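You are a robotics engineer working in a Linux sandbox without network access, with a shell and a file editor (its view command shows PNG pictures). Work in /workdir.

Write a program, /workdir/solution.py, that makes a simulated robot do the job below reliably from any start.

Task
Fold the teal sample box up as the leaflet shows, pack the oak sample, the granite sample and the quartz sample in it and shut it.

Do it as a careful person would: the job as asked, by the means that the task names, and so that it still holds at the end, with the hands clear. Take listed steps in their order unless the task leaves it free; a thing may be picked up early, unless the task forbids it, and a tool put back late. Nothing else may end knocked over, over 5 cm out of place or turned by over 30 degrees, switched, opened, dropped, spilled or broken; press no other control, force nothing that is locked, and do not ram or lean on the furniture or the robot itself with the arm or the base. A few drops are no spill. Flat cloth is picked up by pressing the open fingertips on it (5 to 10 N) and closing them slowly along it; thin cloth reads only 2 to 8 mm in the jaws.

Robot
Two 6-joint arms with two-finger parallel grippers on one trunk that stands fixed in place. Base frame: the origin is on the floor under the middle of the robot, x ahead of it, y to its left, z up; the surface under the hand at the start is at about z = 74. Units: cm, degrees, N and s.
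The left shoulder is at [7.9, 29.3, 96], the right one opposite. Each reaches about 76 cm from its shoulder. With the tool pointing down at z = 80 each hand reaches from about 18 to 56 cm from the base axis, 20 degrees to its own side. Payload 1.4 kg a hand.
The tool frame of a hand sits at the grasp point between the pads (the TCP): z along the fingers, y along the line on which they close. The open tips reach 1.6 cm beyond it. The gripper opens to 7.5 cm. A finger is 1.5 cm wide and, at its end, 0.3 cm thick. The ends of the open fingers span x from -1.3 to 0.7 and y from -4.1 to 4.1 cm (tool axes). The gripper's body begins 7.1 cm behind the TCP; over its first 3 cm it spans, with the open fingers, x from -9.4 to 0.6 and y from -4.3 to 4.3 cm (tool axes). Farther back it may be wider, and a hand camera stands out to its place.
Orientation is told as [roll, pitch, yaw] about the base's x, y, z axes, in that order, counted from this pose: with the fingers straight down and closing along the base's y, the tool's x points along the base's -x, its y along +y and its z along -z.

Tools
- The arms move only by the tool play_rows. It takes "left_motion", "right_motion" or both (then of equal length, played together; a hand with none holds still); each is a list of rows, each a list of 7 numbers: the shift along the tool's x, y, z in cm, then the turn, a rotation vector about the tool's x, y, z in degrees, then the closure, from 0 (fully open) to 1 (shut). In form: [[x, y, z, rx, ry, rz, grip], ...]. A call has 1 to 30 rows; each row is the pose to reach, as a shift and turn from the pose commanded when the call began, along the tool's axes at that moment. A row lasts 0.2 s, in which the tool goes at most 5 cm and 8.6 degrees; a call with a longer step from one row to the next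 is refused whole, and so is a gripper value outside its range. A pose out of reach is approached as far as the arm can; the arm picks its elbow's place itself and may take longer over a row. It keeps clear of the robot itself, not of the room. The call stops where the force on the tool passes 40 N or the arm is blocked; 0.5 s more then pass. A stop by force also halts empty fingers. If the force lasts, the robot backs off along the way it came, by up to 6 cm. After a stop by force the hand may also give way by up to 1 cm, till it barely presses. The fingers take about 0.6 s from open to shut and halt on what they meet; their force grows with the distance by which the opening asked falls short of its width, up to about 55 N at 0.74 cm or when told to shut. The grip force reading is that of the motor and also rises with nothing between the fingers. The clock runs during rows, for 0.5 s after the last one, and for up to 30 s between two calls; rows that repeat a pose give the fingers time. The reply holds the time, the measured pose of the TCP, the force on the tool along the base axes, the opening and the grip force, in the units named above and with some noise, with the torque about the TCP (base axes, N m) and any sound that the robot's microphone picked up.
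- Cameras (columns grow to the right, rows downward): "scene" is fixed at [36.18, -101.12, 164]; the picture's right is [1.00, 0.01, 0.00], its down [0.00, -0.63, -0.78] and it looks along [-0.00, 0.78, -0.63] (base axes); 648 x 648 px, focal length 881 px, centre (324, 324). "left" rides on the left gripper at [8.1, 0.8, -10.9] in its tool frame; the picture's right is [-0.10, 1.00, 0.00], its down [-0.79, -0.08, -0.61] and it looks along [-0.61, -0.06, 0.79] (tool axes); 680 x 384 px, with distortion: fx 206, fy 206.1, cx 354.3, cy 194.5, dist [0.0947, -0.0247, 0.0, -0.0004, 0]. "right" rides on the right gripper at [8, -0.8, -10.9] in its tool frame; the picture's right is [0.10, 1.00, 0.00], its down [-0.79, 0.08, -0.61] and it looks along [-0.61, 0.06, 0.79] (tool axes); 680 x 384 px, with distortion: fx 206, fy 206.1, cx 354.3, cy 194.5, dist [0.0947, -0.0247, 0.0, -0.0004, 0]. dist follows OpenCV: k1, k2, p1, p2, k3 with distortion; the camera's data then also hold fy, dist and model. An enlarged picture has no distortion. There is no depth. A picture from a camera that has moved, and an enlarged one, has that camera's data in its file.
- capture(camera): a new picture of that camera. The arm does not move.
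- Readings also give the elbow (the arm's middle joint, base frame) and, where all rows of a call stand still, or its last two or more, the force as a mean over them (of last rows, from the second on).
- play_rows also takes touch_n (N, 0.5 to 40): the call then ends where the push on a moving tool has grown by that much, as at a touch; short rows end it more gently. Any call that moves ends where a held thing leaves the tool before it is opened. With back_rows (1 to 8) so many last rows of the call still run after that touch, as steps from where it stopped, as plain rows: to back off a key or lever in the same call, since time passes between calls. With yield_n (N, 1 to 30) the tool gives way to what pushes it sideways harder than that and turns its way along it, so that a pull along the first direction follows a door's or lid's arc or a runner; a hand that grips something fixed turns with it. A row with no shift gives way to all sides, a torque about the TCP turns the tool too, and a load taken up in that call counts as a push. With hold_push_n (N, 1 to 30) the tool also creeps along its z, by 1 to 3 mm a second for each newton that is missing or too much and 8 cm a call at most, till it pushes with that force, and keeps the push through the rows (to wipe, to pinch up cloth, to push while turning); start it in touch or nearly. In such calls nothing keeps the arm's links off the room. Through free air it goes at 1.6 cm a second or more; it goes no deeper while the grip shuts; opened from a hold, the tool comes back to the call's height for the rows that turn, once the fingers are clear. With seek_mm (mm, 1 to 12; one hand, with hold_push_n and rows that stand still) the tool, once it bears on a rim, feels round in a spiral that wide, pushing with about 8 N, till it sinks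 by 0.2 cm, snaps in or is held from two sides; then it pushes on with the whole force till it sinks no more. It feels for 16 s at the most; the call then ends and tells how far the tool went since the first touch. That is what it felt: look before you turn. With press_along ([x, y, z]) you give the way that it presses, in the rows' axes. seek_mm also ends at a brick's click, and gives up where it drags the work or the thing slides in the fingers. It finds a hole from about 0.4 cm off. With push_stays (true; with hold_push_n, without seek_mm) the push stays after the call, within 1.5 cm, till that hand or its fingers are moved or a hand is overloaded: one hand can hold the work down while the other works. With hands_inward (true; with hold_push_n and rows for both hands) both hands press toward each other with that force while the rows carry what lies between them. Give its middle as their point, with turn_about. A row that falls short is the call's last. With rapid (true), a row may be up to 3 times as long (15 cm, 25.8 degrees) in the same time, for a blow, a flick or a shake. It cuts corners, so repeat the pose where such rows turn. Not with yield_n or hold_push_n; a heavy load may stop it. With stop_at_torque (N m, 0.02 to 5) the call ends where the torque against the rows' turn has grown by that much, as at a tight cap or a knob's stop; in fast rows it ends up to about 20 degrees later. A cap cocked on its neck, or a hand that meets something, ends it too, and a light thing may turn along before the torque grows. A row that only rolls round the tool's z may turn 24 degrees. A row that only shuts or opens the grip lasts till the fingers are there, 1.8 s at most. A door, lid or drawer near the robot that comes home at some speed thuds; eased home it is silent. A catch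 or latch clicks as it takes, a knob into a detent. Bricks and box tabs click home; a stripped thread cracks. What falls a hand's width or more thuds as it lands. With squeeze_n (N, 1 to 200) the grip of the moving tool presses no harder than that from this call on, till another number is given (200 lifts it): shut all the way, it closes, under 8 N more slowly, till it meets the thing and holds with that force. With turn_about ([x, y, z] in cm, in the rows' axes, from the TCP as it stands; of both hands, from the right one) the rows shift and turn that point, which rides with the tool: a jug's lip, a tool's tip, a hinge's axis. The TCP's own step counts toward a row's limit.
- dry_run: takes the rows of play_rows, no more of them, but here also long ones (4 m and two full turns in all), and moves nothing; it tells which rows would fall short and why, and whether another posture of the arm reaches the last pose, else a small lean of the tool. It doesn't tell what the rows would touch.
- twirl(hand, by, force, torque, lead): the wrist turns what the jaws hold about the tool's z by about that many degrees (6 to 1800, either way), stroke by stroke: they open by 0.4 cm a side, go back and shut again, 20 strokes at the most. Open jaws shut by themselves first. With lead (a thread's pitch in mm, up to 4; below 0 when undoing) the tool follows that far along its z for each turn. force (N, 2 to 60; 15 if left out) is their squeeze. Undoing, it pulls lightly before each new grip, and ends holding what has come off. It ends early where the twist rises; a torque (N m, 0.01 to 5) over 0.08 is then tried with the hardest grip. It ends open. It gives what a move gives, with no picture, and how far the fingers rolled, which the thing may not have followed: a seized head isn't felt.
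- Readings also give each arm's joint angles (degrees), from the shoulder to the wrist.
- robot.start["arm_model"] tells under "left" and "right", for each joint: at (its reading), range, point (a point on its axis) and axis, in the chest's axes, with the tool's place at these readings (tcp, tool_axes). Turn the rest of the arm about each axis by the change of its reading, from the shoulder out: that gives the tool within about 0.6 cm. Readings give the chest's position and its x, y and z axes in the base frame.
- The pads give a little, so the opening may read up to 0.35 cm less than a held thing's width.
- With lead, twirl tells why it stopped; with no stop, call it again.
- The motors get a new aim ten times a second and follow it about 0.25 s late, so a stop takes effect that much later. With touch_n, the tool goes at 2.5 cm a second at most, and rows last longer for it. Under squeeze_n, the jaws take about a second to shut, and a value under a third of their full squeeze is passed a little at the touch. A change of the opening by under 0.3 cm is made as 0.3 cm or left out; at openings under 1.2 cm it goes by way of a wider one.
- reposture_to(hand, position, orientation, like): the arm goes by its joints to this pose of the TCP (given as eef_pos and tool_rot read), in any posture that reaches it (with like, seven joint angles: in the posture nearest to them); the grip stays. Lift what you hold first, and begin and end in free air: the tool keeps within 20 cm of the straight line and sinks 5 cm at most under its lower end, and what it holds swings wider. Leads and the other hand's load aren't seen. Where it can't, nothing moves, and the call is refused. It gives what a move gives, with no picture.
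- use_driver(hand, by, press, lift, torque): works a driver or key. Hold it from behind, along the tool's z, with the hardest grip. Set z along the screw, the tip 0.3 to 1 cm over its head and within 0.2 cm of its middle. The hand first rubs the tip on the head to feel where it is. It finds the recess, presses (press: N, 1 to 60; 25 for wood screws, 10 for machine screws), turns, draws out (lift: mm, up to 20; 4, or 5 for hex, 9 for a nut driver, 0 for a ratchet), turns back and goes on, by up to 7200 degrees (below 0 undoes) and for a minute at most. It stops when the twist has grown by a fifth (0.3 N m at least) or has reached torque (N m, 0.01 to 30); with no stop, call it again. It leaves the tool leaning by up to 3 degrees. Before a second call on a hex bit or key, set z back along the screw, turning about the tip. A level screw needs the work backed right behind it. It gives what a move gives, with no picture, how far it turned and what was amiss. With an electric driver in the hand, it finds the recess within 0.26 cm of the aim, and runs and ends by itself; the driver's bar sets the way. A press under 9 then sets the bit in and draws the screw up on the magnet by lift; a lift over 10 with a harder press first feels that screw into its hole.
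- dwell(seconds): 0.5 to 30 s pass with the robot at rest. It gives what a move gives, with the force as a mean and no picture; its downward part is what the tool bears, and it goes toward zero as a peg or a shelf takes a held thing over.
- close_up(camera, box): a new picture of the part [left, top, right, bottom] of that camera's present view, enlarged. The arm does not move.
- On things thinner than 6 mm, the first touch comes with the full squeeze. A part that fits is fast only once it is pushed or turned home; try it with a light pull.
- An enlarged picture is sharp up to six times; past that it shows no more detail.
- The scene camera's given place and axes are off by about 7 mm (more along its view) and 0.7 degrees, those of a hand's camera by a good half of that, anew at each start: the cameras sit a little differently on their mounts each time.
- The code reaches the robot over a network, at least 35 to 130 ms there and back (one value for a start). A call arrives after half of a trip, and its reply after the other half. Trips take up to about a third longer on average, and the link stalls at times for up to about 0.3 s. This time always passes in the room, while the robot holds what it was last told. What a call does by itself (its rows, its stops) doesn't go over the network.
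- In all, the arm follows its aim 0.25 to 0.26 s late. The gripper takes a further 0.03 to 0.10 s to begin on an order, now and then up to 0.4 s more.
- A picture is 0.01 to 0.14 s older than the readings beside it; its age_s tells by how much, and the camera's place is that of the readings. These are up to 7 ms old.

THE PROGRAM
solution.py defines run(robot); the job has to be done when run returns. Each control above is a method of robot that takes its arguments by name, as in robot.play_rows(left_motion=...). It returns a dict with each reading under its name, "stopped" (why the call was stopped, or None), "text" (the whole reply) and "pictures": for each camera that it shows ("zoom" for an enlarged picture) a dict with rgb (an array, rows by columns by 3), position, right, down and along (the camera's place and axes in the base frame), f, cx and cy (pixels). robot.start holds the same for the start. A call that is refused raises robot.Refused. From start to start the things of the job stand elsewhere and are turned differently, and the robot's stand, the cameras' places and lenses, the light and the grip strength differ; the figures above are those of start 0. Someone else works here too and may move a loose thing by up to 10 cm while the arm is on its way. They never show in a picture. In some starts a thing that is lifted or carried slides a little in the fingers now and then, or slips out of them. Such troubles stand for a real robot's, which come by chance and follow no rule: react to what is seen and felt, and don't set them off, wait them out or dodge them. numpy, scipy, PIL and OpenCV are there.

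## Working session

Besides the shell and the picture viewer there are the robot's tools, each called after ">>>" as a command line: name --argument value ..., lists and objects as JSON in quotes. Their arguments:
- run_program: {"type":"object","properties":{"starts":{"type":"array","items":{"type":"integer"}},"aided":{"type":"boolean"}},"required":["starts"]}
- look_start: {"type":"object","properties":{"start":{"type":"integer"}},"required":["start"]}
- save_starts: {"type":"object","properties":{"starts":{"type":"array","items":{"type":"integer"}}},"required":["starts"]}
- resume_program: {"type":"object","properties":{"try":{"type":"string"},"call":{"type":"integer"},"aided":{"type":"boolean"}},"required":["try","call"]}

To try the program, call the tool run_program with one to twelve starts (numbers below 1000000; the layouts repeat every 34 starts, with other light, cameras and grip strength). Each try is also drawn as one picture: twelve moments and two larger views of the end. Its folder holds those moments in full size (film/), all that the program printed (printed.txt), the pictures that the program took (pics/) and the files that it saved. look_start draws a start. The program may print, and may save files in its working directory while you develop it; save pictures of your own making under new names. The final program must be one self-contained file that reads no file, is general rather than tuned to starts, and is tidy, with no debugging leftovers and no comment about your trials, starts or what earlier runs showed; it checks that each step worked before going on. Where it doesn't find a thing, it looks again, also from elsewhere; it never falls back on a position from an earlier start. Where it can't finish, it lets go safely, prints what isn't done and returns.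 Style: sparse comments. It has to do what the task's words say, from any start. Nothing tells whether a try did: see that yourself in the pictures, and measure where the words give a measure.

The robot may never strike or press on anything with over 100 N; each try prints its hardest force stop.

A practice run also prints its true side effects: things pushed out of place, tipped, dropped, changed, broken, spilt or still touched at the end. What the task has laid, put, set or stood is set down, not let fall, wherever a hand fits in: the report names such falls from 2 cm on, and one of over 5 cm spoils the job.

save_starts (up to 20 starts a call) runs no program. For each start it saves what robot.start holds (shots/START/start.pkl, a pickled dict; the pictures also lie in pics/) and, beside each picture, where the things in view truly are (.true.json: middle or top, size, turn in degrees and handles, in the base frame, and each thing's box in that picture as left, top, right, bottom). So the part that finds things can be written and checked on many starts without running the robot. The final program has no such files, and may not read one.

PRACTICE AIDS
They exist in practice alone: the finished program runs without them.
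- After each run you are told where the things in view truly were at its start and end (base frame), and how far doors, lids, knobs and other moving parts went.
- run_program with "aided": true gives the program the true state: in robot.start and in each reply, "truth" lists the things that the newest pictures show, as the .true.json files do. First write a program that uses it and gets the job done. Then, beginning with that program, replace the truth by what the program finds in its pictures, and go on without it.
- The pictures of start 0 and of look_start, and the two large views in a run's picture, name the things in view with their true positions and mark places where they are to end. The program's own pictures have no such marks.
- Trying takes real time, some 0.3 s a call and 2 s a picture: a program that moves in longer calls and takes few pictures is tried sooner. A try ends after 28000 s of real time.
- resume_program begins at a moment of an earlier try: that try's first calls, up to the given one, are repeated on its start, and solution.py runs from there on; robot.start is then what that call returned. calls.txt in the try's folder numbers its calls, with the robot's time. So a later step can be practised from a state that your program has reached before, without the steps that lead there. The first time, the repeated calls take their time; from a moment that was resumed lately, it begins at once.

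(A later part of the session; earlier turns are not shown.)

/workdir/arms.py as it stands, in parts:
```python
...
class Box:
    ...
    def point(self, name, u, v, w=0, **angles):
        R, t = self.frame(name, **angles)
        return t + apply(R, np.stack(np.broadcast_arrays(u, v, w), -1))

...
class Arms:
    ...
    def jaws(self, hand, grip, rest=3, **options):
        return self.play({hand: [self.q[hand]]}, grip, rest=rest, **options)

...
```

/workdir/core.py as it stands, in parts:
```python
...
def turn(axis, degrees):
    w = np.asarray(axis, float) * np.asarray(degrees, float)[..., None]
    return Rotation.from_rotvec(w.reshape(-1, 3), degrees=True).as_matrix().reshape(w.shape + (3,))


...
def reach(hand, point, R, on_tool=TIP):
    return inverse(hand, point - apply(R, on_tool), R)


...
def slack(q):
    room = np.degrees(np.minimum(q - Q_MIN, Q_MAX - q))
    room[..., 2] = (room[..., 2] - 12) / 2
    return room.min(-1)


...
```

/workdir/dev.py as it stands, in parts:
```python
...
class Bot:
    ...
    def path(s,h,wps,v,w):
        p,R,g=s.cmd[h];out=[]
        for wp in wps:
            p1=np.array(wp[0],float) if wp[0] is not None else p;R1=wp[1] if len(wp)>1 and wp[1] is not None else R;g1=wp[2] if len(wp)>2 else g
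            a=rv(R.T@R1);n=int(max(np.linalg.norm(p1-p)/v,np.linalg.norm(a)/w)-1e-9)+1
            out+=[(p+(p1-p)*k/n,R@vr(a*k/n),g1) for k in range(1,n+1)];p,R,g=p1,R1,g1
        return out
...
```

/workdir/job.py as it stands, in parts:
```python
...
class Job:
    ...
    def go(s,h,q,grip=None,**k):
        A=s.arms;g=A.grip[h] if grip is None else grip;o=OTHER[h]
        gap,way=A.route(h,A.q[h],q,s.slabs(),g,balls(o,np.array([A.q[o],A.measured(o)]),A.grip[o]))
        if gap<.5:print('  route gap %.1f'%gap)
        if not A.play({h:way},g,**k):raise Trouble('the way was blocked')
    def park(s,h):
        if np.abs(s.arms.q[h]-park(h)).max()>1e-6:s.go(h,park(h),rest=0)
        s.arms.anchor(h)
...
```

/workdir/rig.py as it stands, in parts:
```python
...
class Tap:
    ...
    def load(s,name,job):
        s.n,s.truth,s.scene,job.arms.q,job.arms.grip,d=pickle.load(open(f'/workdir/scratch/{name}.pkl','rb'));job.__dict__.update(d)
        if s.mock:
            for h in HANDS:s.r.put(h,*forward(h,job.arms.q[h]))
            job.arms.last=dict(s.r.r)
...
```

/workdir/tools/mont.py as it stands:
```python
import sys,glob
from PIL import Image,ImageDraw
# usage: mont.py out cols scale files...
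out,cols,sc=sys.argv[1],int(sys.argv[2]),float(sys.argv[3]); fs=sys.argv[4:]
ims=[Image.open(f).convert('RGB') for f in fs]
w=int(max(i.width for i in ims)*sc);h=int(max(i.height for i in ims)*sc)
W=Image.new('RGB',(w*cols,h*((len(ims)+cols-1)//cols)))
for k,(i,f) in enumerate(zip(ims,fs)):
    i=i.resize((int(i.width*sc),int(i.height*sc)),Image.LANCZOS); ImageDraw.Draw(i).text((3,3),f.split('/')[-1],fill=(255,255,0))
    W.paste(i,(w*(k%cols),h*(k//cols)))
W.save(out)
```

```bash
cd /workdir && cat job.py && cat rig.py && cat solution.py
```

```text
from rig import *
class Dry(Exception):pass
class Job:
    dry=False
    def __init__(s,robot):
        s.robot=robot;s.arms=Arms(robot);s.box=Box(0,0,0);"teal sample box" in robot.truth and robot.fill(s.box);s.things=[]
    def slabs(s,touched=(),**k):return s.box.slabs(touched,**k)+s.things
    def go(s,h,q,grip=None,**k):
        A=s.arms;g=A.grip[h] if grip is None else grip;o=OTHER[h]
        gap,way=A.route(h,A.q[h],q,s.slabs(),g,balls(o,np.array([A.q[o],A.measured(o)]),A.grip[o]))
        if gap<.5:print('  route gap %.1f'%gap)
        if not A.play({h:way},g,**k):raise Trouble('the way was blocked')
    def park(s,h):
        if np.abs(s.arms.q[h]-park(h)).max()>1e-6:s.go(h,park(h),rest=0)
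        s.arms.anchor(h)
    def crease(s,name,N=22,Fz=29,top=40,a=1.5,hands=HANDS,spots=(-3,0,3),L=None):
        A=s.arms;H,e,n,m=s.box.crease(name);L=L or PANELS[name][3];nu=np.degrees(np.arctan2(n[1],n[0]))
        th=np.linspace(0,top,6);roll=lambda a:np.degrees(np.arctan2(L*sind(th),a+L*cosd(th)))
        plans=[]
        for h in hands:
            for flip in(1,-1):
                phis=np.arange(-25,26,5.);R0=turn(n,phis)@turn(Z,nu-90*flip)@DOWN
                for x in spots:
                    P=H+e*x-n*a+Z*CARD/2
                    st=Stroke(h,turn(e,roll(a))@R0[:,None],[P]*6,[0,0,-Fz],[0,-flip*3.3,1.6],.1,np.abs(phis)/25+abs(x)/10,s.slabs())
                    plans.append((st.score,h,flip,P,st,phis[st.choice]))
        _,h,flip,P,st,phi=max(plans,key=lambda p:p[0])
        if s.dry:raise Dry(st.margin,st.score,h)
        print('crease',name,h,'flip',flip,'phi',phi,'margin %.1f'%st.margin)
        R0=st.R[0];cx=0 if abs(phi)<3 else .6*np.sign(-R0[2,0]);inner=lambda w:np.array([cx,-flip*(w/2+.1),1.6])
        s.park(OTHER[h]);r=-2.
        q=reach(h,P+Z*1.2,turn(e,r)@R0,inner(7.5));s.go(h,q,0,squeeze_n=N);A.settle(h,q,.3)
        for i in range(6):
            A.play({h:[loaded(h,reach(h,P,turn(e,r)@R0,inner(7.5)),P+n*1.5,[0,0,-Fz])]},speed=.8)
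            d=np.array(A.last[h+'_ft_torque'])@e/A.force(h)[2]*100
            if abs(d+2.3)<.8 or s.robot.mock:break
            r+=np.clip((d+2.3)*.8,-3,3)
        tell(A,h,'cop %.1f r %.1f'%(d,r))
        A.jaws(h,1,8,squeeze_n=N);tell(A,h,'clamp')
        w=A.width(h) if not s.robot.mock else a+L;P=A.tip(h,inner(w));R=A.pose(h)[1] if not s.robot.mock else R0;a=w-L
        if s.robot.mock:P=plans[0][3]*0+H-n*a
        span=np.hypot(L*sind(th),a+L*cosd(th))
        q=[loaded(h,reach(h,P,turn(e,t)@R,inner(sp)),P,[0,0,-Fz]) for t,sp in zip(roll(a),span)]
        A.play({h:q[1:]},rest=0);tell(A,h,'rolled');s.robot.sync(s.box)
        A.play({h:[A.measured(h)]},rest=0);A.jaws(h,0)
        p,R=forward(h,A.q[h]);A.play({h:[inverse(h,p+Z*4+n*.5,R)]},rest=0);s.park(h);s.robot.sync(s.box)
    def pair(s,R,paths,F,cost,slabs,holds,hold,moved=(),hands=HANDS,**kw):
        plans=[];RH=leaning([0,15,30,42],30)
        for h in hands:
            for c,path in paths:
                f=Stroke(h,R,path,F,cost=cost+c,slabs=slabs,**kw)
                if f.margin<-.5:continue
                pts=f.points
                line=np.asarray(F)[np.argmax(norm(np.asarray(F)[:,:2]))];line=np.cross(line,Z)/norm(line[:2])
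                for P in holds:
                    if (P[1]-pts[:,1].mean())*(1 if h=='right' else -1)<-3:continue
                    o=Stroke(OTHER[h],RH,[P],[0,0,-hold],cost=(tilt_of(RH)/30)**2+abs((P-pts[len(pts)//2])@line)/15,slabs=s.slabs()+list(moved),avoid=f.swept,keep=80)
                    plans.append((f.score+o.score,f,o,P,pts))
        A=s.arms
        for _,f,o,P,pts in sorted(plans,key=lambda p:-p[0]):
            h,g=f.hand,o.hand
            if A.route(h,park(h),f.q[0],s.slabs(),1,np.r_[o.swept])[0]>.3:break
        else:raise Trouble('no plan')
        if s.dry:raise Dry(min(f.margin,o.margin),f.score+o.score,h)
        print(' pair',h,pts[0],to_rpy(f.R[0]).round(0),'margin %.1f'%f.margin,'holder',P,to_rpy(o.R[0]).round(0),'%.1f'%o.margin)
        s.go(g,reach(g,P+Z*1.2,o.R[0]),1,squeeze_n=200,rest=0);A.play({g:o.command},speed=1);tell(A,g,'hold')
        s.held=g,reach(g,P+Z*2,o.R[0])
        return f,pts
    def free(s):
        g,q=s.held;s.arms.play({g:[q]},rest=0);s.park(OTHER[g]);s.park(g);s.robot.sync(s.box)
    def moment(s,th,t0,k):return 100*k*np.maximum(np.minimum(th-t0,16+.365*(th-16)),0)
    def sweep(s,name,top,holds,hold=20,k=.006,r=3.9,spots=(-3,0,3),look=(),more=(1,1.8,2.8),dwell=0):
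        A=s.arms;H,e,n,m=s.box.crease(name);L=PANELS[name][3];t0=s.box.angle[name];r=min(r,L-1)
        th=np.array([t0,*[t for t in(30,45,60,75,90,105,120,135,150) if t0+5<t<top-5],top]);d=np.outer(cosd(th),n)+np.outer(sind(th),m);nrm=np.outer(sind(th),n)-np.outer(cosd(th),m)
        tips=np.where((th<90)[:,None],d*L-Z*(L-r)+n*.5,d*r+nrm*.45);tips[0,2]=-.1 if t0<55 else tips[0,2];tips[:,2]=np.maximum(tips[:,2],-.1)
        gam=np.interp(th,[0,60,90,120,150,180],[10,10,-10,-50,-78,-90]);M=s.moment(th,t0,k)*np.interp(th,[120,150,160],more)
        F=(M/np.where(th<90,L,r)/sind(th+gam))[:,None]*(np.outer(sind(gam),m)-np.outer(cosd(gam),n))
        tips=np.vstack([tips[0]+n*1.3,tips]);F=np.vstack([[0,0,0],F]);th=np.r_[t0,th]
        R=leaning([0,8,16,24]);lean=-np.degrees(np.arcsin(R[:,:,2]@n));ok=(R[:,:,0]@n<.25)&(lean>-3);R,lean=R[ok],lean[ok]
        kids=[name]+[c for c in PANELS if PANELS[c][0]==name];print('sweep',name)
        f,pts=s.pair(R,[(abs(x)/10,H+e*x+tips) for x in spots],F,np.abs(lean-14)/20+tilt_of(R)/50,s.slabs(kids,**{name:th}),holds,hold,s.slabs(**{name:top}));h=f.hand
        s.go(h,reach(h,pts[0]+Z*1.5,f.R[0]),1,squeeze_n=200);A.settle(h,reach(h,pts[0]+Z*1.5,f.R[0]),.4)
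        A.play({h:[reach(h,pts[0]-Z*.3,f.R[0])]},speed=1);tell(A,h,'down')
        i=1
        for t in (*look,top):
            j=np.searchsorted(th,t,'right')
            if j>i:
                A.play({h:f.command[i:j]},speed=1.5,rest=8);i=j;tell(A,h,'%d want %s %s'%(th[j-1],pts[j-1],-F[j-1]));s.robot.sync(s.box)
        if dwell:s.robot.dwell(seconds=dwell)
        if s.robot.mock:s.box.angle[name]=.635*(top-16)
        back=[reach(h,pts[j]+Z*(j<len(th)-1)*.5,f.R[0]) for j in range(len(th)-1,0,-1) if th[j]>=100]
        A.play({h:back+[A.raised(h,back[-1],4)]},speed=2,rest=0);s.free()
    def ear(s,name,top,holds,k=.0018,r=4.0,dwell=0,times=1):
        A=s.arms;H,e,n,m=s.box.crease(name);t0=s.box.angle[name];th=np.r_[t0,np.linspace(t0,top,8)];side=PANELS[name][0]
        d=np.outer(cosd(th),n)+np.outer(sind(th),m);nrm=np.outer(sind(th),n)-np.outer(cosd(th),m)
        tips=H+d*r+nrm*.15;tips[0]+=nrm[0]*1.2;tips[:,2]=TABLE+2.2;F=-nrm*(s.moment(th,t0,k)*np.interp(th,[130,160],[1,2])/r)[:,None]
        R0=leaning([0,12,22],15);spins=np.array([0,.25,.5]);R=np.concatenate([R0[:,None]@turn(Z,-np.sign(e[2])*f*(th-t0)) for f in spins]);print('ear',name)
        out=bulge(R,-nrm,2.6);ok=out.max(-1)<2.1;R,out=R[ok],out[ok];cost=tilt_of(R[:,0])/30+out.mean(-1)
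        f,pts=s.pair(R,[(0,tips+nrm*out[...,None])],F,cost,[x for x in s.slabs() if norm(x[0]-H-d[0]*PANELS[name][3]/2)>.5],holds,16);h=f.hand
        s.go(h,f.q[0],1,squeeze_n=200);tell(A,h,'want %s'%pts[0]);A.settle(h,f.q[0],.4);tell(A,h)
        for i in range(times):
            A.play({h:f.command[1+3*(i>0):]},speed=1.5);tell(A,h,'want %s %s'%(pts[-1],-F[-1]));s.robot.sync(s.box)
            if dwell:s.robot.dwell(seconds=dwell);s.robot.sync(s.box)
            A.play({h:list(f.q[::-1][:6])},speed=2,rest=0)
        A.play({h:[A.raised(h,f.q[3],5)]},speed=2,rest=0);s.free()
        if s.robot.mock:s.box.angle[name]=.635*(top-16)
    def shift(s,pose,names=('left side','right side')):
        A=s.arms;plans=[];goal=Box(*pose);goal.angle=s.box.angle
        for name in names:
            if s.box.angle[name]<60:continue
            lean=90-s.box.angle[name];mid=np.array(PANELS[name][1]);out=heading(PANELS[name][2])[:2]
            for h in HANDS:
                for x in(-4,0,4):
                    pts=[b.point(name,*(mid+out*2.2+[0,x])) for b in(s.box,goal)];phis=np.tile(np.arange(-30,31,10.),2);flips=np.repeat([90,-90],7)
                    R=np.stack([turn(e,-lean)@turn(n,phis)@turn(Z,np.degrees(np.arctan2(n[1],n[0]))+flips)@DOWN for _,e,n,_ in(s.box.crease(name),goal.crease(name))],1)
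                    f=Stroke(h,R,pts,grip=.5,cost=np.abs(phis)/30+abs(x-4)/10);plans.append((f.score,f,name))
        _,f,name=max(plans,key=lambda p:p[0]);h=f.hand;print('shift',name,h,'margin %.1f'%f.margin);s.park(OTHER[h])
        s.go(h,f.q[0],.5);A.jaws(h,1,5,squeeze_n=20);tell(A,h,'grip')
        A.play({h:[A.raised(h,f.q[0],.6),A.raised(h,f.q[1],.6),f.q[1]]},speed=2,spin=4);A.jaws(h,.5,2);s.box.pose[:]=pose
        A.play({h:[A.raised(h,f.q[1],5)]},rest=0);s.park(h);s.robot.sync(s.box)
    def roll(s,holds,lean=35,span=6.,phis=np.arange(-30,31,10.)):
        A=s.arms;H,e,n,m=s.box.crease('front wall');nu=np.degrees(np.arctan2(n[1],n[0]))
        # out, up, force out, force up, opening, lean
        T=np.array([[12,-.1,0,0,0,lean],[9.2,0,-1,0,0,lean],[8.7,2.6,-1,1.2,0,lean],[7.1,5.3,-2,.8,0,lean],[4.9,7.3,-2.5,-.3,0,lean],
           [4.9,7.3,-2.5,-.3,span,lean],[2.1,8.4,-2.8,-1.5,span,lean],[-1.2,8,-2.7,-2.8,span,lean],[-3.3,6.8,-2.4,-3.8,span,lean],[-4.1,5.1,-2,-5,span,lean],[-4,4,-1.5,-6,5.4,lean],
           [-3.2,3,-1,-8,3.8,20],[-2.5,2.4,-.5,-10,2.6,5],[-2.2,2.2,0,-10,2.3,0],[-.9,2,0,-6,0,0]])
        pts=H+np.outer(T[:,0],n)+np.outer(T[:,1],m);F=np.outer(T[:,2],n)+np.outer(T[:,3],m);grips=1-T[:,4]/7.5;print('roll');plans=[]
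        skip=['front wall','wall top','inner wall','left front ear','right front ear']
        for flip in(1,-1):
            R=turn(e,-T[:,5])@(turn(n,phis)@turn(Z,nu-90*flip)@DOWN)[:,None];on=np.c_[0*grips,-flip*np.maximum(T[:,4],1*(T[:,5]<1))/2,0*grips+1.6]
            plans+=[(Stroke(h,R,pts,F,on,.3,np.abs(phis)/20).score,h,R,on) for h in HANDS]
        _,h,R,on=max(plans,key=lambda p:p[0])
        f,pts=s.pair(R,[(0,pts)],F,np.abs(phis)/20,[],holds,16,hands=[h],on_tool=on,grip=.3)
        s.go(h,A.raised(h,f.q[0],1.5),1,squeeze_n=200,rest=0);A.play({h:[A.raised(h,f.q[0],-.3)]},speed=1);tell(A,h,'down')
        for a,b in((1,5),(5,6),(6,10),(10,12),(12,14),(14,15)):
            A.play({h:f.command[a:b]},grips[a:b],speed=1,spin=3,rest=2+5*(b==15),squeeze_n=200);tell(A,h,'pusher %s want %s'%(A.tip(h,on[b-1]),pts[b-1]));s.robot.sync(s.box,13,H)
        s.pinching=h
    def seat(s):
        A=s.arms;h=s.pinching;g=OTHER[h];H,e,n,m=s.box.crease('front wall');nu=np.degrees(np.arctan2(n[1],n[0]));on=[-1.8,0,.3]
        O=np.array([(side,yaw,roll,pitch) for side in(0,180) for yaw in(-30,-15,0,15,30) for roll in(-20,-10,0,10,20) for pitch in(25,35)],float)
        R=turn(n,O[:,2])@turn(Z,nu+180+O[:,0]+O[:,1])@DOWN@turn(Y,O[:,3]);C=abs(O[:,1])/40+abs(O[:,2])/20+O[:,0]/300
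        av=(balls(h,A.measured(h),.9),balls(h,A.q[h],.9));pl=[]
        for u in(-7.5,-5.5,5.5,7.5):
            P=s.box.point('floor',u,-7.7,5.5);f=Stroke(g,R,[P,P+Z*2],[[0,0,-32],[0,0,0]],on,cost=C,avoid=av);pl.append((f.score,f,P))
        _,f,P=max(pl,key=lambda p:p[0]);print('seat',P,to_rpy(f.R[0]),f.margin)
        A.play({g:[A.measured(g)]},rest=0);s.go(g,f.q[1]);tell(A,g,'edge %s'%A.tip(g,on))
        for F in(8,16,24,30,35):
            A.play({g:[loaded(g,f.q[0],P,-Z*F)]},speed=1.2);tell(A,g,'edge %s'%A.tip(g,on));s.robot.sync(s.box,11,H)
            if F==16:A.jaws(h,1-1.3/7.5,3);tell(A,h)
        s.robot.save('d5',s)
        A.play({g:[f.q[1]]});s.robot.sync(s.box,11,H)
        A.play({h:[A.measured(h)]});A.jaws(h,.1);A.play({h:[A.raised(h,A.q[h],7)]},rest=0);s.robot.sync(s.box)
    def nudge(s,force=4):
        A=s.arms;plans=[];R0=leaning([0,10,20])
        for names in(('left side','right side'),('right side','left side')):
            for v in(-4,0,4):
                fs=[]
                for h,name in zip(HANDS,names):
                    H,e,n,m=s.box.crease(name);P=H+m*3.8+s.box.frame('floor')[0][:,1]*v;R=R0[R0[:,:,0]@n<.25]
                    fs.append(Stroke(h,R,[P+n*2.8,P+n*.5],[0*n,-n*force],cost=tilt_of(R)/20,slabs=s.slabs([name]),avoid=fs[0].swept if fs else None))
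                plans.append((fs[0].score+fs[1].score-abs(v)/8,fs))
        fs=max(plans,key=lambda p:p[0])[1];print('nudge',[(to_rpy(f.R[0]).round(0),round(f.margin,1)) for f in fs])
        for f in fs:s.go(f.hand,f.q[0],1,squeeze_n=200,rest=0)
        A.play({f.hand:f.command[1:] for f in fs},speed=1,rest=3)
        for h in HANDS:tell(A,h)
        s.robot.sync(s.box);A.play({f.hand:[f.q[0],A.raised(f.hand,f.q[0],4)] for f in fs},speed=2,rest=0)
        for h in HANDS:s.park(h)
        s.robot.sync(s.box)
    def leave(s):
        A=s.arms;h=s.pinching;A.play({h:[A.measured(h)]});A.jaws(h,.1);A.play({h:[A.raised(h,A.q[h],7)]},rest=0);s.free()
    def pack(s,name,u,v,along):
        A=s.arms;t=s.robot.truth[name];C=np.array([*t['centre'][:2],TABLE+.6]);yaw=t['yaw'];D=s.box.point('floor',u,v,.75);plans=[]
        pitch=np.arange(-30,31,10.)
        for h in HANDS:
            for a in(0,180):
                for c in(0,180):
                    R=np.stack([turn(Z,y)@DOWN@turn(Y,pitch) for y in(yaw+a,s.box.pose[2]+along+c)],1)
                    f=Stroke(h,R,[C,D],grip=.3,cost=np.abs(pitch)/20,slabs=s.slabs());plans.append((f.score,f))
        f=max(plans,key=lambda p:p[0])[1];h=f.hand;print('pack',name,h,'%.1f'%f.margin,to_rpy(f.R[0]).round(0),to_rpy(f.R[1]).round(0));s.park(OTHER[h])
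        q=A.raised(h,f.q[0],2.5);s.go(h,q,0);A.settle(h,q);A.play({h:[A.q[h]+f.q[0]-q]},speed=1.5);A.jaws(h,1,6,squeeze_n=30);tell(A,h,'grip')
        q=A.raised(h,f.q[1],6);A.play({h:[A.raised(h,f.q[0],12)]},carrying=True,rest=0);s.go(h,q,carrying=True);A.settle(h,q,.15)
        A.play({h:[A.q[h]+A.raised(h,f.q[1],-.3)-q]},speed=1.2,carrying=True);tell(A,h,'put %s'%D);A.jaws(h,1-5.5/7.5,3);A.play({h:[q]},speed=2,rest=0);s.park(h);s.robot.sync(s.box)
    def lift(s,holds,top=50,wings=(('left lid wing',-1),('right lid wing',1))):
        A=s.arms;b=s.box;th=np.linspace(0,top,5);ang={'back wall':th*.75,'lid':th*.25};H,e,n,m=b.crease('back wall');plans=[];RH=leaning([0,15,30],30)
        for name,side in wings:
            pts=b.point(name,side*10.7,23.5,0,**ang);lean=np.tile(np.arange(-30,11,10.),2);flips=np.repeat([0,180],5)
            R=turn(e,lean[:,None]+th)@(turn(Z,b.pose[2]+90+flips)@DOWN)[:,None]
            for h in HANDS:
                f=Stroke(h,R,pts,grip=.6,cost=np.abs(lean+20)/30,slabs=s.slabs(['left lid wing','right lid wing','lid'],**ang))
                for P in holds:
                    if (P[1]-pts[:,1].mean())*(1 if h=='right' else -1)<-3:continue
                    o=Stroke(OTHER[h],RH,[P],[0,0,-15],cost=(tilt_of(RH)/30)**2,slabs=s.slabs(),avoid=f.swept);plans.append((f.score+o.score,f,o,P))
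        _,f,o,P=max(plans,key=lambda p:p[0]);h,g=f.hand,o.hand;print('lift',h,f.margin,o.margin,to_rpy(f.R[0]))
        s.go(g,reach(g,P+Z*1.2,o.R[0]),1,squeeze_n=200,rest=0);A.play({g:o.command},speed=1);tell(A,g,'hold');s.held=g,reach(g,P+Z*2,o.R[0])
        q=A.raised(h,f.q[0],3.5);s.go(h,q,.55);A.settle(h,q);A.play({h:[f.q[0]]},speed=1.5);A.jaws(h,1,5,squeeze_n=15);tell(A,h,'grip')
        A.play({h:f.q[1:]},speed=2,spin=5);tell(A,h,'want %s'%f.points[-1]);s.robot.sync(b)
        A.play({h:f.q[2:4][::-1]},speed=2,spin=5,rest=0);A.jaws(h,.55);A.play({h:[A.raised(h,f.q[2],6)]},rest=0);s.free()
    def shut(s):
        A=s.arms;b=s.box;H,e,n,m=b.crease('back wall');w0,l0,f0=b.angle['back wall'],b.angle['lid'],b.angle['lid flap']
        wall=np.array([w0,w0,30,50,70,85,90,90,90,90,90,90.]);lid=np.array([l0,l0,16,26,30,32,42,55,65,75,82,92.]);psi=wall+lid;ang={'back wall':wall,'lid':lid}
        nrm=np.outer(sind(psi),n)-np.outer(cosd(psi),m);lean=np.interp(psi,[0,90,170],[30,20,20]);plans=[]
        F=-nrm*np.interp(psi,[w0+l0,60,155,165,172,182],[0,1.5,2.5,4,6,14])[:,None];R=turn(e,-lean)@leaning([0,15])[:,None];cost=np.maximum(R[:,0,:,0]@n,0)*2+tilt_of(R[:,-1])/30;print('shut')
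        RB=turn(e,30)@leaning([0,15]);RB=RB[RB[:,:,0]@n>-.3];cb=bulge(RB,n,3)+tilt_of(RB)/30
        tuck={'back wall':90,'lid':np.array([65,65,65,75,79,79.]),'lid flap':np.array([f0,f0,112,108,104,104])}
        for h in HANDS:
            for u in(-4,0,4):
                p=b.point('lid',u,np.interp(psi,[60,130],[26,22]),-.5,**ang);p[psi<60]=(b.point('lid',u,28.35,0,**ang)-Z*2-n*.3)[psi<60];p[0]+=n*2;p[:,2]=np.maximum(p[:,2],TABLE+.6)
                f=Stroke(h,R,p,F,cost=cost+abs(u)/10,slabs=s.slabs(['lid','lid flap'],**ang))
                for x in(-4,0,4):
                    P=b.point('lid flap',x,28.35+np.array([2.4,2.4,2.4,2.2,1.8,1.8]),-.5,**tuck);P[0]-=n*2.5;P[-1]+=Z-n*3
                    o=Stroke(OTHER[h],RB,P,np.outer([0,0,3,3,3,0],n),cost=cb+abs(x)/10,slabs=s.slabs(['wall top','front wall','inner wall','lid flap','lid'],**tuck),avoid=(f.swept[0][8:-1],f.swept[1][8:-1]));plans.append((f.score+o.score,f,o))
        _,f,o=max(plans,key=lambda p:p[0]);h,g=f.hand,o.hand;p=f.points;print(h,f.margin,to_rpy(f.R[-1]),p[-1],o.margin,to_rpy(o.R[0]),o.points[0])
        look=lambda:s.robot.sync(b,16,b.point('floor',0,-2,4))
        s.go(h,f.q[0],1,squeeze_n=200);A.settle(h,f.q[0],.4)
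        A.play({h:f.command[1:9]},speed=2);tell(A,h,'want %s'%p[8]);look()
        s.go(g,o.q[0],1,squeeze_n=200);A.settle(g,o.q[0],.2);A.play({g:o.command[1:3]},speed=1);tell(A,g,'want %s'%o.points[2]);look()
        for i in(0,1):A.play({h:[f.command[9+i]],g:[o.command[3+i]]},speed=.6);tell(A,h,'want %s'%p[9+i]);tell(A,g,'want %s'%o.points[3+i]);look()
        A.play({g:o.q[-1:]},speed=1.5,rest=0);s.park(g);look()
        A.play({h:f.command[-1:]},speed=1);tell(A,h,'want %s'%p[-1]);look()
        s.robot.save('h2',s);A.play({h:[A.raised(h,f.q[-1],6)]},speed=1.5);look();s.park(h);s.robot.dwell(seconds=20);look()
"""dev harness: counts calls, keeps truth, checkpoints"""
import pickle,json,numpy as np
from arms import *
from kin import to_rpy
np.set_printoptions(precision=1,suppress=True,linewidth=200)
class Tap:
    def __init__(s,robot):
        s.mock=type(robot).__name__=='Mock';s.r=robot;s.start=robot.start;s.n=0;s.truth={};s.Refused=getattr(robot,'Refused',Exception)
        s.scene=robot.start.get('pictures',{}).get('scene');s.upd(robot.start)
    def upd(s,r):
        for t in r.get('truth',[]) or []: s.truth[t['name'].replace('teal sample box ','')]=t
    def __getattr__(s,f):
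        def call(**kw):
            s.n+=1;r=getattr(s.r,f)(**kw);s.upd(r)
            if f not in('close_up','capture'):
                x=[l[:170] for l in r['text'].split('\n') if l.strip() and not l.startswith(('clock','left_','right_','chest','left joints','right joints','truth','stops so','hardest press'))]
                x+=[f'{k}={r[k]}' for k in r if 'sound' in k or 'hear' in k]
                if x: print('  !!',s.n,x,r['stopped'],r['left_wrist_force'],r['right_wrist_force'])
            return r
        return call
    def zoom(s,P,half=20):
        c=s.scene;d=np.array(P)-c['position'];z=d@c['along'];x=c['cx']+c['f']*(d@c['right'])/z;y=c['cy']+c['f']*(d@c['down'])/z
        h=min(half*c['f']/z,323);x=np.clip(x,h,648-h);y=np.clip(y,h,648-h)
        return s.close_up(camera='scene',box=[int(x-h),int(y-h),int(x+h),int(y+h)])
    def sync(s,box,half=24,at=None,tag=''):
        r=s.zoom(box.point('floor',0,5) if at is None else at,half);old=dict(box.angle)
        if s.mock:return
        s.fill(box);t=s.truth['teal sample box']
        print('  pic',s.n,tag,box.pose,'tilt',t['tilt'],{k:v for k,v in box.angle.items() if abs(v-old[k])>.5})
    def fill(s,box):
        t=s.truth['teal sample box'];box.pose[:]=*t['centre'][:2],t['yaw']
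        for k in box.angle:
            if 'now' in s.truth.get(k,{}):box.angle[k]=s.truth[k]['now']
    def save(s,name,job):
        if s.mock:return
        pickle.dump((s.n,s.truth,s.scene,job.arms.q,job.arms.grip,{k:v for k,v in job.__dict__.items() if k not in('arms','robot')}),open(f'/workdir/scratch/{name}.pkl','wb'));print('CHECKPOINT',name,'call',s.n)
    def load(s,name,job):
        s.n,s.truth,s.scene,job.arms.q,job.arms.grip,d=pickle.load(open(f'/workdir/scratch/{name}.pkl','rb'));job.__dict__.update(d)
        if s.mock:
            for h in HANDS:s.r.put(h,*forward(h,job.arms.q[h]))
            job.arms.last=dict(s.r.r)
def tell(a,h,tag=''):
    if a.robot.mock:return
    p,R=a.pose(h);print(a.robot.n,tag,h[0],'tip',a.tip(h),'rpy',to_rpy(R).round(0),'F',a.force(h),'w',a.width(h),a.last[h+'_grasp_force'])
def adopt(robot,job,n,pose,angles,scene=2):
    robot.n=n;robot.scene=pickle.load(open(f'/workdir/shots/{scene}/start.pkl','rb'))['pictures']['scene'];job.box.pose[:]=pose;job.box.angle.update(angles);job.arms.unsure=set(HANDS)
    for h in HANDS:job.arms.grip[h]=1-job.arms.width(h)/7.5
class Mock:
    mock=1
    def __init__(s,n):
        s.start=pickle.load(open(f'/workdir/shots/{n}/start.pkl','rb'))
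        s.start['truth']=[t for c in('scene','left','right') for t in json.load(open(f'/workdir/shots/{n}/pics/000_{c}.true.json'))['things']]
        s.r={k:v for k,v in s.start.items() if k!='truth'};s.r['text']='';s.r['stopped']=None
    def put(s,h,p,R):s.r[h+'_eef_pos']=list(p);s.r[h+'_tool_rot']=list(to_rpy(R))
    def play_rows(s,**kw):
        for h in HANDS:
            m=kw.get(h+'_motion')
            if m:
                p=np.array(s.r[h+'_eef_pos']);R=Rotation.from_euler('xyz',s.r[h+'_tool_rot'],degrees=True).as_matrix()@DOWN
                for row in m:
                    P,Q=p+R@row[:3],R@Rotation.from_rotvec(row[3:6],degrees=True).as_matrix();q=inverse(h,P,Q)
                    if slack(q)<-6.1 or trunk_gap(balls(h,q,row[6]))<0:print('MOCK LIMIT',h,P,np.degrees(q),trunk_gap(balls(h,q,row[6])));break
                s.put(h,P,Q)
        r=dict(s.r);r.update({h+'_mean force':[0,0,10.] for h in HANDS});return r
    def __getattr__(s,n):return lambda **k:dict(s.r)
if __name__=='__main__':
    import sys,runpy,time;t=time.time()
    runpy.run_path('solution.py')['run'](Mock(int(sys.argv[1])));print('mock done %.0f s'%(time.time()-t))
import sys;sys.path.insert(0,'/workdir')
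from job import *
def run(robot):
    robot=Tap(robot);j=Job(robot);b=j.box
    fl=lambda us,vs:[b.point('floor',u,v,.15) for u in us for v in vs]
    for p in('left side','right side','inner wall'):
        j.crease(p,a=1.8,top=48,spots=(-1,1))
        if robot.mock:b.angle[p]=20
    j.sweep('right side',160,fl((-5,-2),(-4,0,4)),hold=14,r=4.1,dwell=4)
    j.shift((39,-1,22))
    j.sweep('left side',160,fl((5,2),(-4,0,4)),hold=14,r=4.1,dwell=4)
    robot.save('e2',j)
    for e in('left front ear','right front ear'):j.ear(e,155,fl((-4,0,4),(3,10)))
    robot.save('e3',j)
    j.roll(fl((-4,0,4),(6,11)))
    robot.save('e4',j)
    j.leave()
```

>>> run_program --starts '[2]' --aided true

```text
start 2: the program crashed; ended at 135 s after 63 calls; force stops 0; side effects: none; picture: runs/055_start2/film.png
truly, at the start (base frame, cm): teal sample box middle [38.0, 2.9, 74.1], turned 4.0 degrees; oak sample middle [39.7, 46.0, 75.0], turned 92.0 degrees; teal sample box inside top [37.9, 3.1, 74.3], turned 4.0 degrees; granite sample middle [36.8, -26.3, 75.0], turned 143.0 degrees; quartz sample middle [57.8, -21.0, 75.0], turned -96.0 degrees; teal sample box left front ear middle [26.6, -8.6, 74.1], turned to -0.0 degrees (shut 90.0, open 0.0); teal sample box left back ear middle [25.2, 12.6, 74.1], turned to 0.0 degrees (shut 90.0, open 0.0); teal sample box back wall middle [37.2, 13.5, 74.1], turned to -0.0 degrees (shut 90.0, open 0.0); teal sample box inner wall middle [39.1, -13.2, 74.1], turned to -0.0 degrees (shut 90.0, open 0.0); teal sample box wall top middle [38.9, -10.4, 74.1], turned to -0.0 degrees (shut 90.0, open 0.0); teal sample box front wall middle [38.7, -7.7, 74.1], turned to -0.0 degrees (shut 90.0, open 0.0); teal sample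 box left side middle [25.9, 2.1, 74.1], turned to 0.0 degrees (shut 90.0, open 0.0); teal sample box left lid wing middle [25.4, 23.2, 74.1], turned to 0.0 degrees (shut 90.0, open 0.0); teal sample box lid middle [36.5, 23.6, 74.1], turned to 0.0 degrees (shut 90.0, open 0.0); teal sample box right back ear middle [49.3, 14.3, 74.1], turned to 0.0 degrees (shut 90.0, open 0.0); teal sample box right lid wing middle [47.6, 24.7, 74.1], turned to 0.0 degrees (shut 90.0, open 0.0)
truly, at the end (base frame, cm): teal sample box middle [38.3, 3.3, 74.2], turned 4.0 degrees; oak sample middle [39.7, 46.0, 75.0], turned 92.0 degrees; teal sample box inside top [38.3, 3.4, 74.3], turned 4.0 degrees; granite sample middle [36.8, -26.3, 75.0], turned 143.0 degrees; quartz sample middle [57.8, -21.0, 75.0], turned -96.0 degrees; teal sample box lid flap middle [35.9, 33.6, 74.2], turned to 0.0 degrees (shut 90.0, open 0.0); teal sample box lid middle [36.7, 23.9, 74.1], turned to -0.0 degrees (shut 90.0, open 0.0); teal sample box left lid wing middle [25.6, 23.4, 74.2], turned to 0.1 degrees (shut 90.0, open 0.0); teal sample box right lid wing middle [47.7, 25.1, 74.2], turned to 0.0 degrees (shut 90.0, open 0.0); teal sample box back wall middle [37.5, 13.9, 74.2], turned to 0.0 degrees (shut 90.0, open 0.0); teal sample box inner wall middle [39.5, -12.8, 74.6], turned to 10.0 degrees (shut 90.0, open 0.0); teal sample box left back ear middle [25.5, 12.9, 75.0], turned to 0.0 degrees (shut 90.0, open 0.0); teal sample box wall top middle [39.3, -10.1, 74.2], turned to 0.1 degrees (shut 90.0, open 0.0); teal sample box left front ear middle [27.2, -8.4, 75.0], turned to 0.0 degrees (shut 90.0, open 0.0); teal sample box right back ear middle [49.5, 14.7, 74.2], turned to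 0.0 degrees (shut 90.0, open 0.0); teal sample box front wall middle [39.1, -7.3, 74.2], turned to 0.1 degrees (shut 90.0, open 0.0)
truly, parts that move: teal sample box left front ear turns from 90 (shut) to 0 (open) degrees: -0 at the start, -0 to -0 on the way, 0 at the end; teal sample box left back ear turns from 90 (shut) to 0 (open) degrees: 0 at the start, 0 to 0 on the way, 0 at the end; teal sample box back wall turns from 90 (shut) to 0 (open) degrees: -0 at the start, -0 to 0.1 on the way, 0 at the end; teal sample box inner wall turns from 90 (shut) to 0 (open) degrees: -0 at the start, -0.2 to 18.5 on the way, 10 at the end; teal sample box wall top turns from 90 (shut) to 0 (open) degrees: -0 at the start, -0.3 to 0.3 on the way, 0.1 at the end; teal sample box front wall turns from 90 (shut) to 0 (open) degrees: -0 at the start, -0.1 to 0.2 on the way, 0.1 at the end; teal sample box left side turns from 90 (shut) to 0 (open) degrees: 0 at the start, 0 to 44.6 on the way, 19.2 at the end; teal sample box left lid wing turns from 90 (shut) to 0 (open) degrees: 0 at the start, 0 to 0.1 on the way, 0.1 at the end
crease left side left flip -1 phi 0.0 margin 1.9
9 cop -3.8 r -9.2 l tip [25.8  1.7 73.8] rpy [  6.   1. -86.] F [-1.2  0.1 30. ] w 7.5 0.1
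10 clamp l tip [26.5  1.6 73.8] rpy [  8.   1. -86.] F [-0.3  0.7 29. ] w 5.86 20.9
11 rolled l tip [27.3  1.4 75.7] rpy [-31.   1. -87.] F [-1.6  0.8 28. ] w 4.99 4.8
  pic 12  [38.4  3.   4. ] tilt 0 {'left side': 42.7}
  pic 17  [38.6  3.1  5. ] tilt 0 {'left side': 19.2}
crease right side left flip 1 phi -5.0 margin 2.4
27 cop -3.7 r -0.8 l tip [49.4  4.8 73.9] rpy [ -2.  -5. -85.] F [ 1.7  0.8 28.8] w 7.41 0.0
28 clamp l tip [49.3  4.8 74. ] rpy [ -2.  -5. -85.] F [ 0.3  0.8 28.6] w 6.97 20.0
29 rolled l tip [47.1  5.  74.4] rpy [ 29.  -4. -88.] F [-1.4  1.2 26.7] w 3.97 0.1
  pic 30  [38.6  3.   5. ] tilt 0 {}
  pic 35  [38.3  3.1  4. ] tilt 0 {}
crease inner wall right flip -1 phi 0.0 margin 2.6
39 cop -2.4 r -0.7 r tip [ 38.  -13.4  73.9] rpy [-0.  1.  4.] F [-1.1 -1.7 28.5] w 7.47 0.0
40 clamp r tip [ 37.9 -13.2  73.9] rpy [0. 1. 4.] F [-0.5 -0.6 28. ] w 6.23 20.3
41 rolled r tip [ 38.2 -12.2  75.8] rpy [-36.   1.   4.] F [ 1.3  1.8 30.1] w 4.43 0.0
  pic 42  [38.3  3.4  4. ] tilt 0 {'inner wall': 10.0}
  pic 47  [38.3  3.3  4. ] tilt 0 {}
sweep right side
 pair left [54.7  4.4 74.1] [   4.  -24. -101.] margin 2.6 holder [33.6 -1.  74.3] [  8.  13. -59.] 2.3
49 hold r tip [32.9 -2.5 73.8] rpy [  5.  10. -60.] F [-0.6 -1.8 15. ] w 0.0 38.7
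54 down l tip [55.   4.3 74.6] rpy [   5.  -24. -101.] F [ 0.6 -0.1  0.4] w 0.0 40.6
56 160 want [44.4  3.7 75.9] [ 4.1  0.3 29.5] l tip [39.2  6.1 74. ] rpy [ -8. -20. -96.] F [ 4.   0.6 27.3] w 0.0 40.9
  pic 57  [38.3  3.3  4. ] tilt 0 {}
  pic 63  [38.3  3.3  4. ] tilt 0 {}
Traceback (most recent call last):
  File "solution.py", line 10, in run
    j.shift((39,-1,22))
    ~~~~~~~^^^^^^^^^^^^
  File "/workdir/job.py", line 117, in shift
    _,f,name=max(plans,key=lambda p:p[0]);h=f.hand;print('shift',name,h,'margin %.1f'%f.margin);s.park(OTHER[h])
             ~~~^^^^^^^^^^^^^^^^^^^^^^^^^
ValueError: max() iterable argument is empty
```

```bash
cd /workdir
ls runs/*/pics | grep -c png; for f in runs/*/pics/*left*.png runs/*/pics/*right*.png; do echo $f; done | awk -F/ '{print $2}' | uniq -c | tr '\n' ' '; ls tools; python -c "
import json,glob
from PIL import Image
for f in sorted(glob.glob('runs/*/pics/*zoom*.png'))[::40]:
    j=json.load(open(f[:-4]+'.json'));print(f,Image.open(f).size,{k:j[k] for k in j if k in('f','cx','cy','camera','of')})
"; cat shots/2/pics/000_left.json; python - <<'E'
import json,glob,collections
c=collections.Counter()
for n in range(34):
    for cam in('scene','left','right'):
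        for t in json.load(open(f'/workdir/shots/{n}/pics/000_{cam}.true.json'))['things']:
            c[(t['name'].replace('teal sample box ',''),tuple(t.get('size',[])))]+=1
for k,v in sorted(c.items()):print(k,v)
E
```

```text
599
      1 002_start1       1 004_start2       1 005_start2       3 006_start2       1 007_start2       1 008_start2       1 009_start2       1 010_start2       1 011_start8       1 012_start8       1 013_start2       1 014_start2       1 015_start18       1 016_start18       1 018_start18       1 022_start18       1 023_start18       1 028_start2       1 029_start2       1 055_start2       1 002_start1       1 004_start2       1 005_start2       1 006_start2       1 007_start2       1 008_start2       1 009_start2       1 010_start2       1 011_start8       1 012_start8       1 013_start2       1 014_start2       1 015_start18       1 016_start18       1 018_start18       1 022_start18       1 023_start18       1 028_start2       1 029_start2       1 055_start2 mont.py
rect.py
rel.py
stations.py
summ.py
runs/004_start2/pics/001_zoom.png (648, 648) {'f': 1703.8, 'cx': 648.0, 'cy': 648.0}
runs/010_start2/pics/012_zoom.png (648, 648) {'f': 2475.5, 'cx': 255.7, 'cy': 475.1}
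runs/012_start8/pics/016_zoom.png (648, 648) {'f': 4241.5, 'cx': 14.3, 'cy': -200.1}
runs/015_start18/pics/043_zoom.png (648, 648) {'f': 2374.5, 'cx': -117.2, 'cy': 201.6}
runs/017_start18/pics/574_zoom.png (648, 648) {'f': 2349.5, 'cx': -150.1, 'cy': 177.3}
runs/021_start18/pics/081_zoom.png (648, 648) {'f': 2038.4, 'cx': 411.3, 'cy': -106.5}
runs/028_start2/pics/040_zoom.png (648, 648) {'f': 1369.8, 'cx': 226.7, 'cy': 317.6}
runs/032_start2/pics/080_zoom.png (648, 648) {'f': 2497.9, 'cx': 268.3, 'cy': 439.8}
runs/037_start2/pics/182_zoom.png (648, 648) {'f': 2774.1, 'cx': 19.5, 'cy': 511.2}
runs/041_start2/pics/178_zoom.png (648, 648) {'f': 2774.1, 'cx': 16.3, 'cy': 514.5}
runs/044_start2/pics/180_zoom.png (648, 648) {'f': 2719.4, 'cx': -28.7, 'cy': 469.2}
runs/048_start2/pics/257_zoom.png (648, 648) {'f': 3608.1, 'cx': -148.2, 'cy': 559.1}
runs/050_start2/pics/494_zoom.png (648, 648) {'f': 1923.5, 'cx': 70.0, 'cy': 488.8}
runs/054_start2/pics/478_zoom.png (648, 648) {'f': 1415.5, 'cx': 192.7, 'cy': 356.4}
{"position": [22.99, 13.63, 111.1], "right": [0.0973, 0.9953, 0.0063], "down": [0.7841, -0.0806, 0.6155], "along": [0.613, -0.055, -0.7882], "f": 206.0, "cx": 354.3, "cy": 194.5, "fy": 206.1, "dist": [0.0947, -0.0247, 0.0, -0.0004, 0], "model": "radial", "age_s": 0.027}('back wall', ()) 102
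('front wall', ()) 99
('granite sample', (10.0, 4.6, 2.0)) 102
('inner wall', ()) 84
('inside', (16.6, 12.6)) 102
('left back ear', ()) 87
('left front ear', ()) 78
('left lid wing', ()) 84
('left side', ()) 78
('lid', ()) 96
('lid flap', ()) 72
('oak sample', (10.0, 4.6, 2.0)) 102
('quartz sample', (10.0, 4.6, 2.0)) 102
('right back ear', ()) 78
('right front ear', ()) 45
('right lid wing', ()) 72
('right side', ()) 42
('sample box leaflet', (42.0, 19.3, 26.5)) 3
('teal sample box', (19.3, 16.3, 0.3)) 102
('wall top', ()) 96
```

```bash
cd /workdir && python tools/mont.py scratch/m.png 3 0.75 shots/2/pics/000_left.png shots/5/pics/000_right.png shots/10/pics/000_left.png shots/17/pics/000_right.png shots/20/pics/000_left.png shots/23/pics/000_right.png shots/27/pics/000_left.png shots/30/pics/000_right.png shots/12/pics/000_left.png
```

```text
(no output)
```

View /workdir/scratch/m.png

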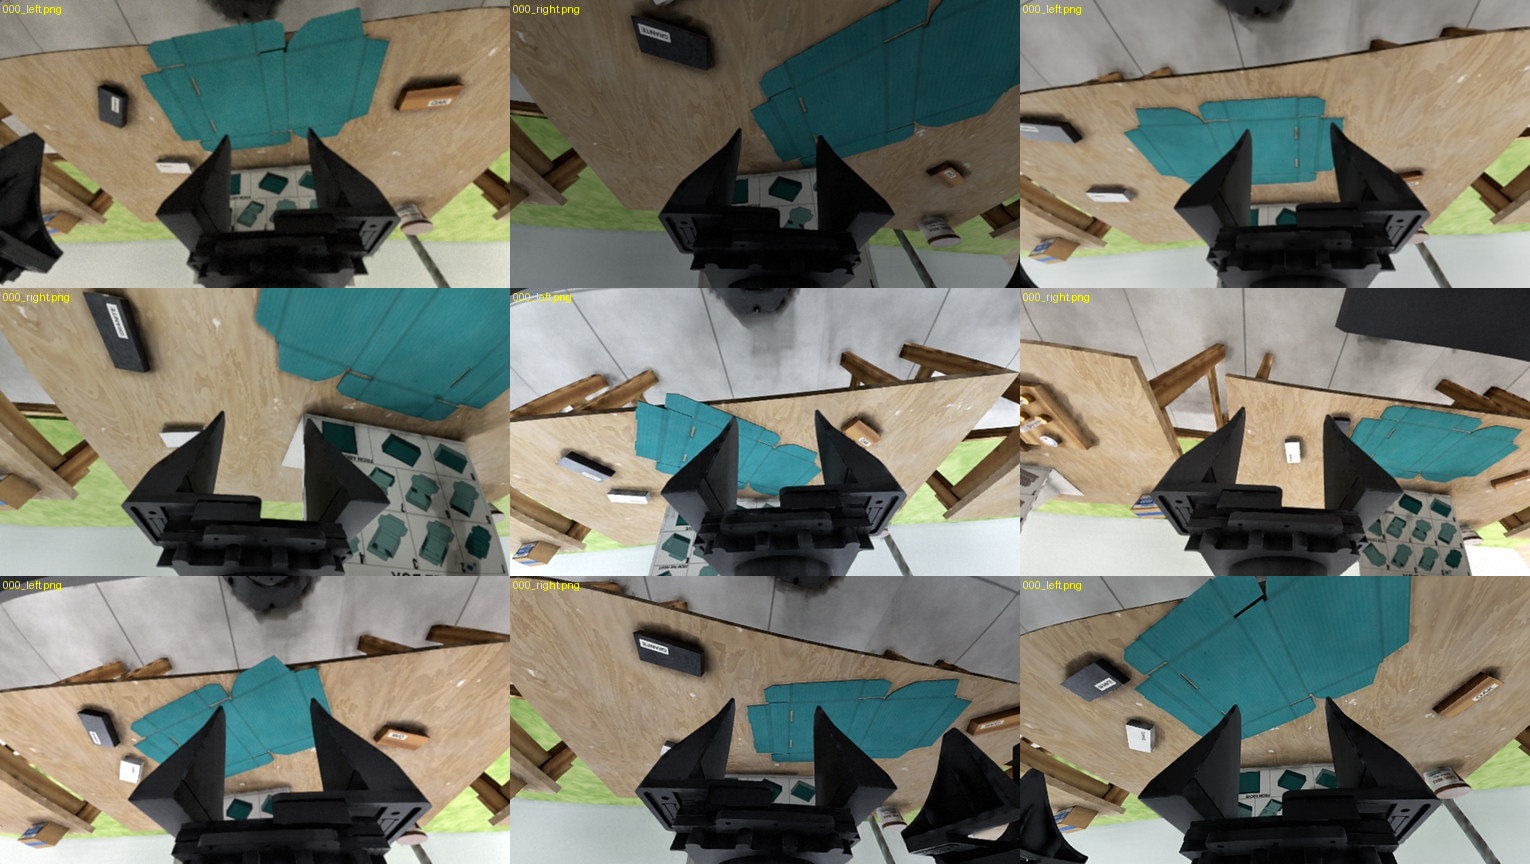

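```bash
cd /workdir && cp solution.py scratch/exp055.py && cat > solution.py <<'E'
import sys;sys.path.insert(0,'/workdir')
from job import *
def run(robot):
    robot=Tap(robot);j=Job(robot);b=j.box;A=j.arms;out=[]
    def shot(h,box=None):
        r=robot.capture(camera=h) if box is None else robot.close_up(camera=h,box=box)
        out.append((h,box,r));p=list(r['pictures'].values())[0];print(h,box,p['rgb'].shape,{k:v for k,v in p.items() if k!='rgb'})
    j.park('right')
    for at in((0,-6),(0,20)):
        R=DOWN@turn(Y,-25);P=b.point('floor',*at)+Z*17
        q=reach('left',P,R);print(slack(q));j.go('left',q,0,rest=4)
        shot('left');shot('left',[0,0,680,384]);shot('left',[204,20,504,280])
    for bx in([254,20,354,120],[354,20,454,120],[160,20,260,120],[450,20,550,120],[280,140,430,250]):shot('left',bx)
    A.jaws('left',1,5);shot('left');shot('left',[280,140,430,250])
    pickle.dump(out,open('/workdir/scratch/d056.pkl','wb'))
E
```

```text
(no output)
```

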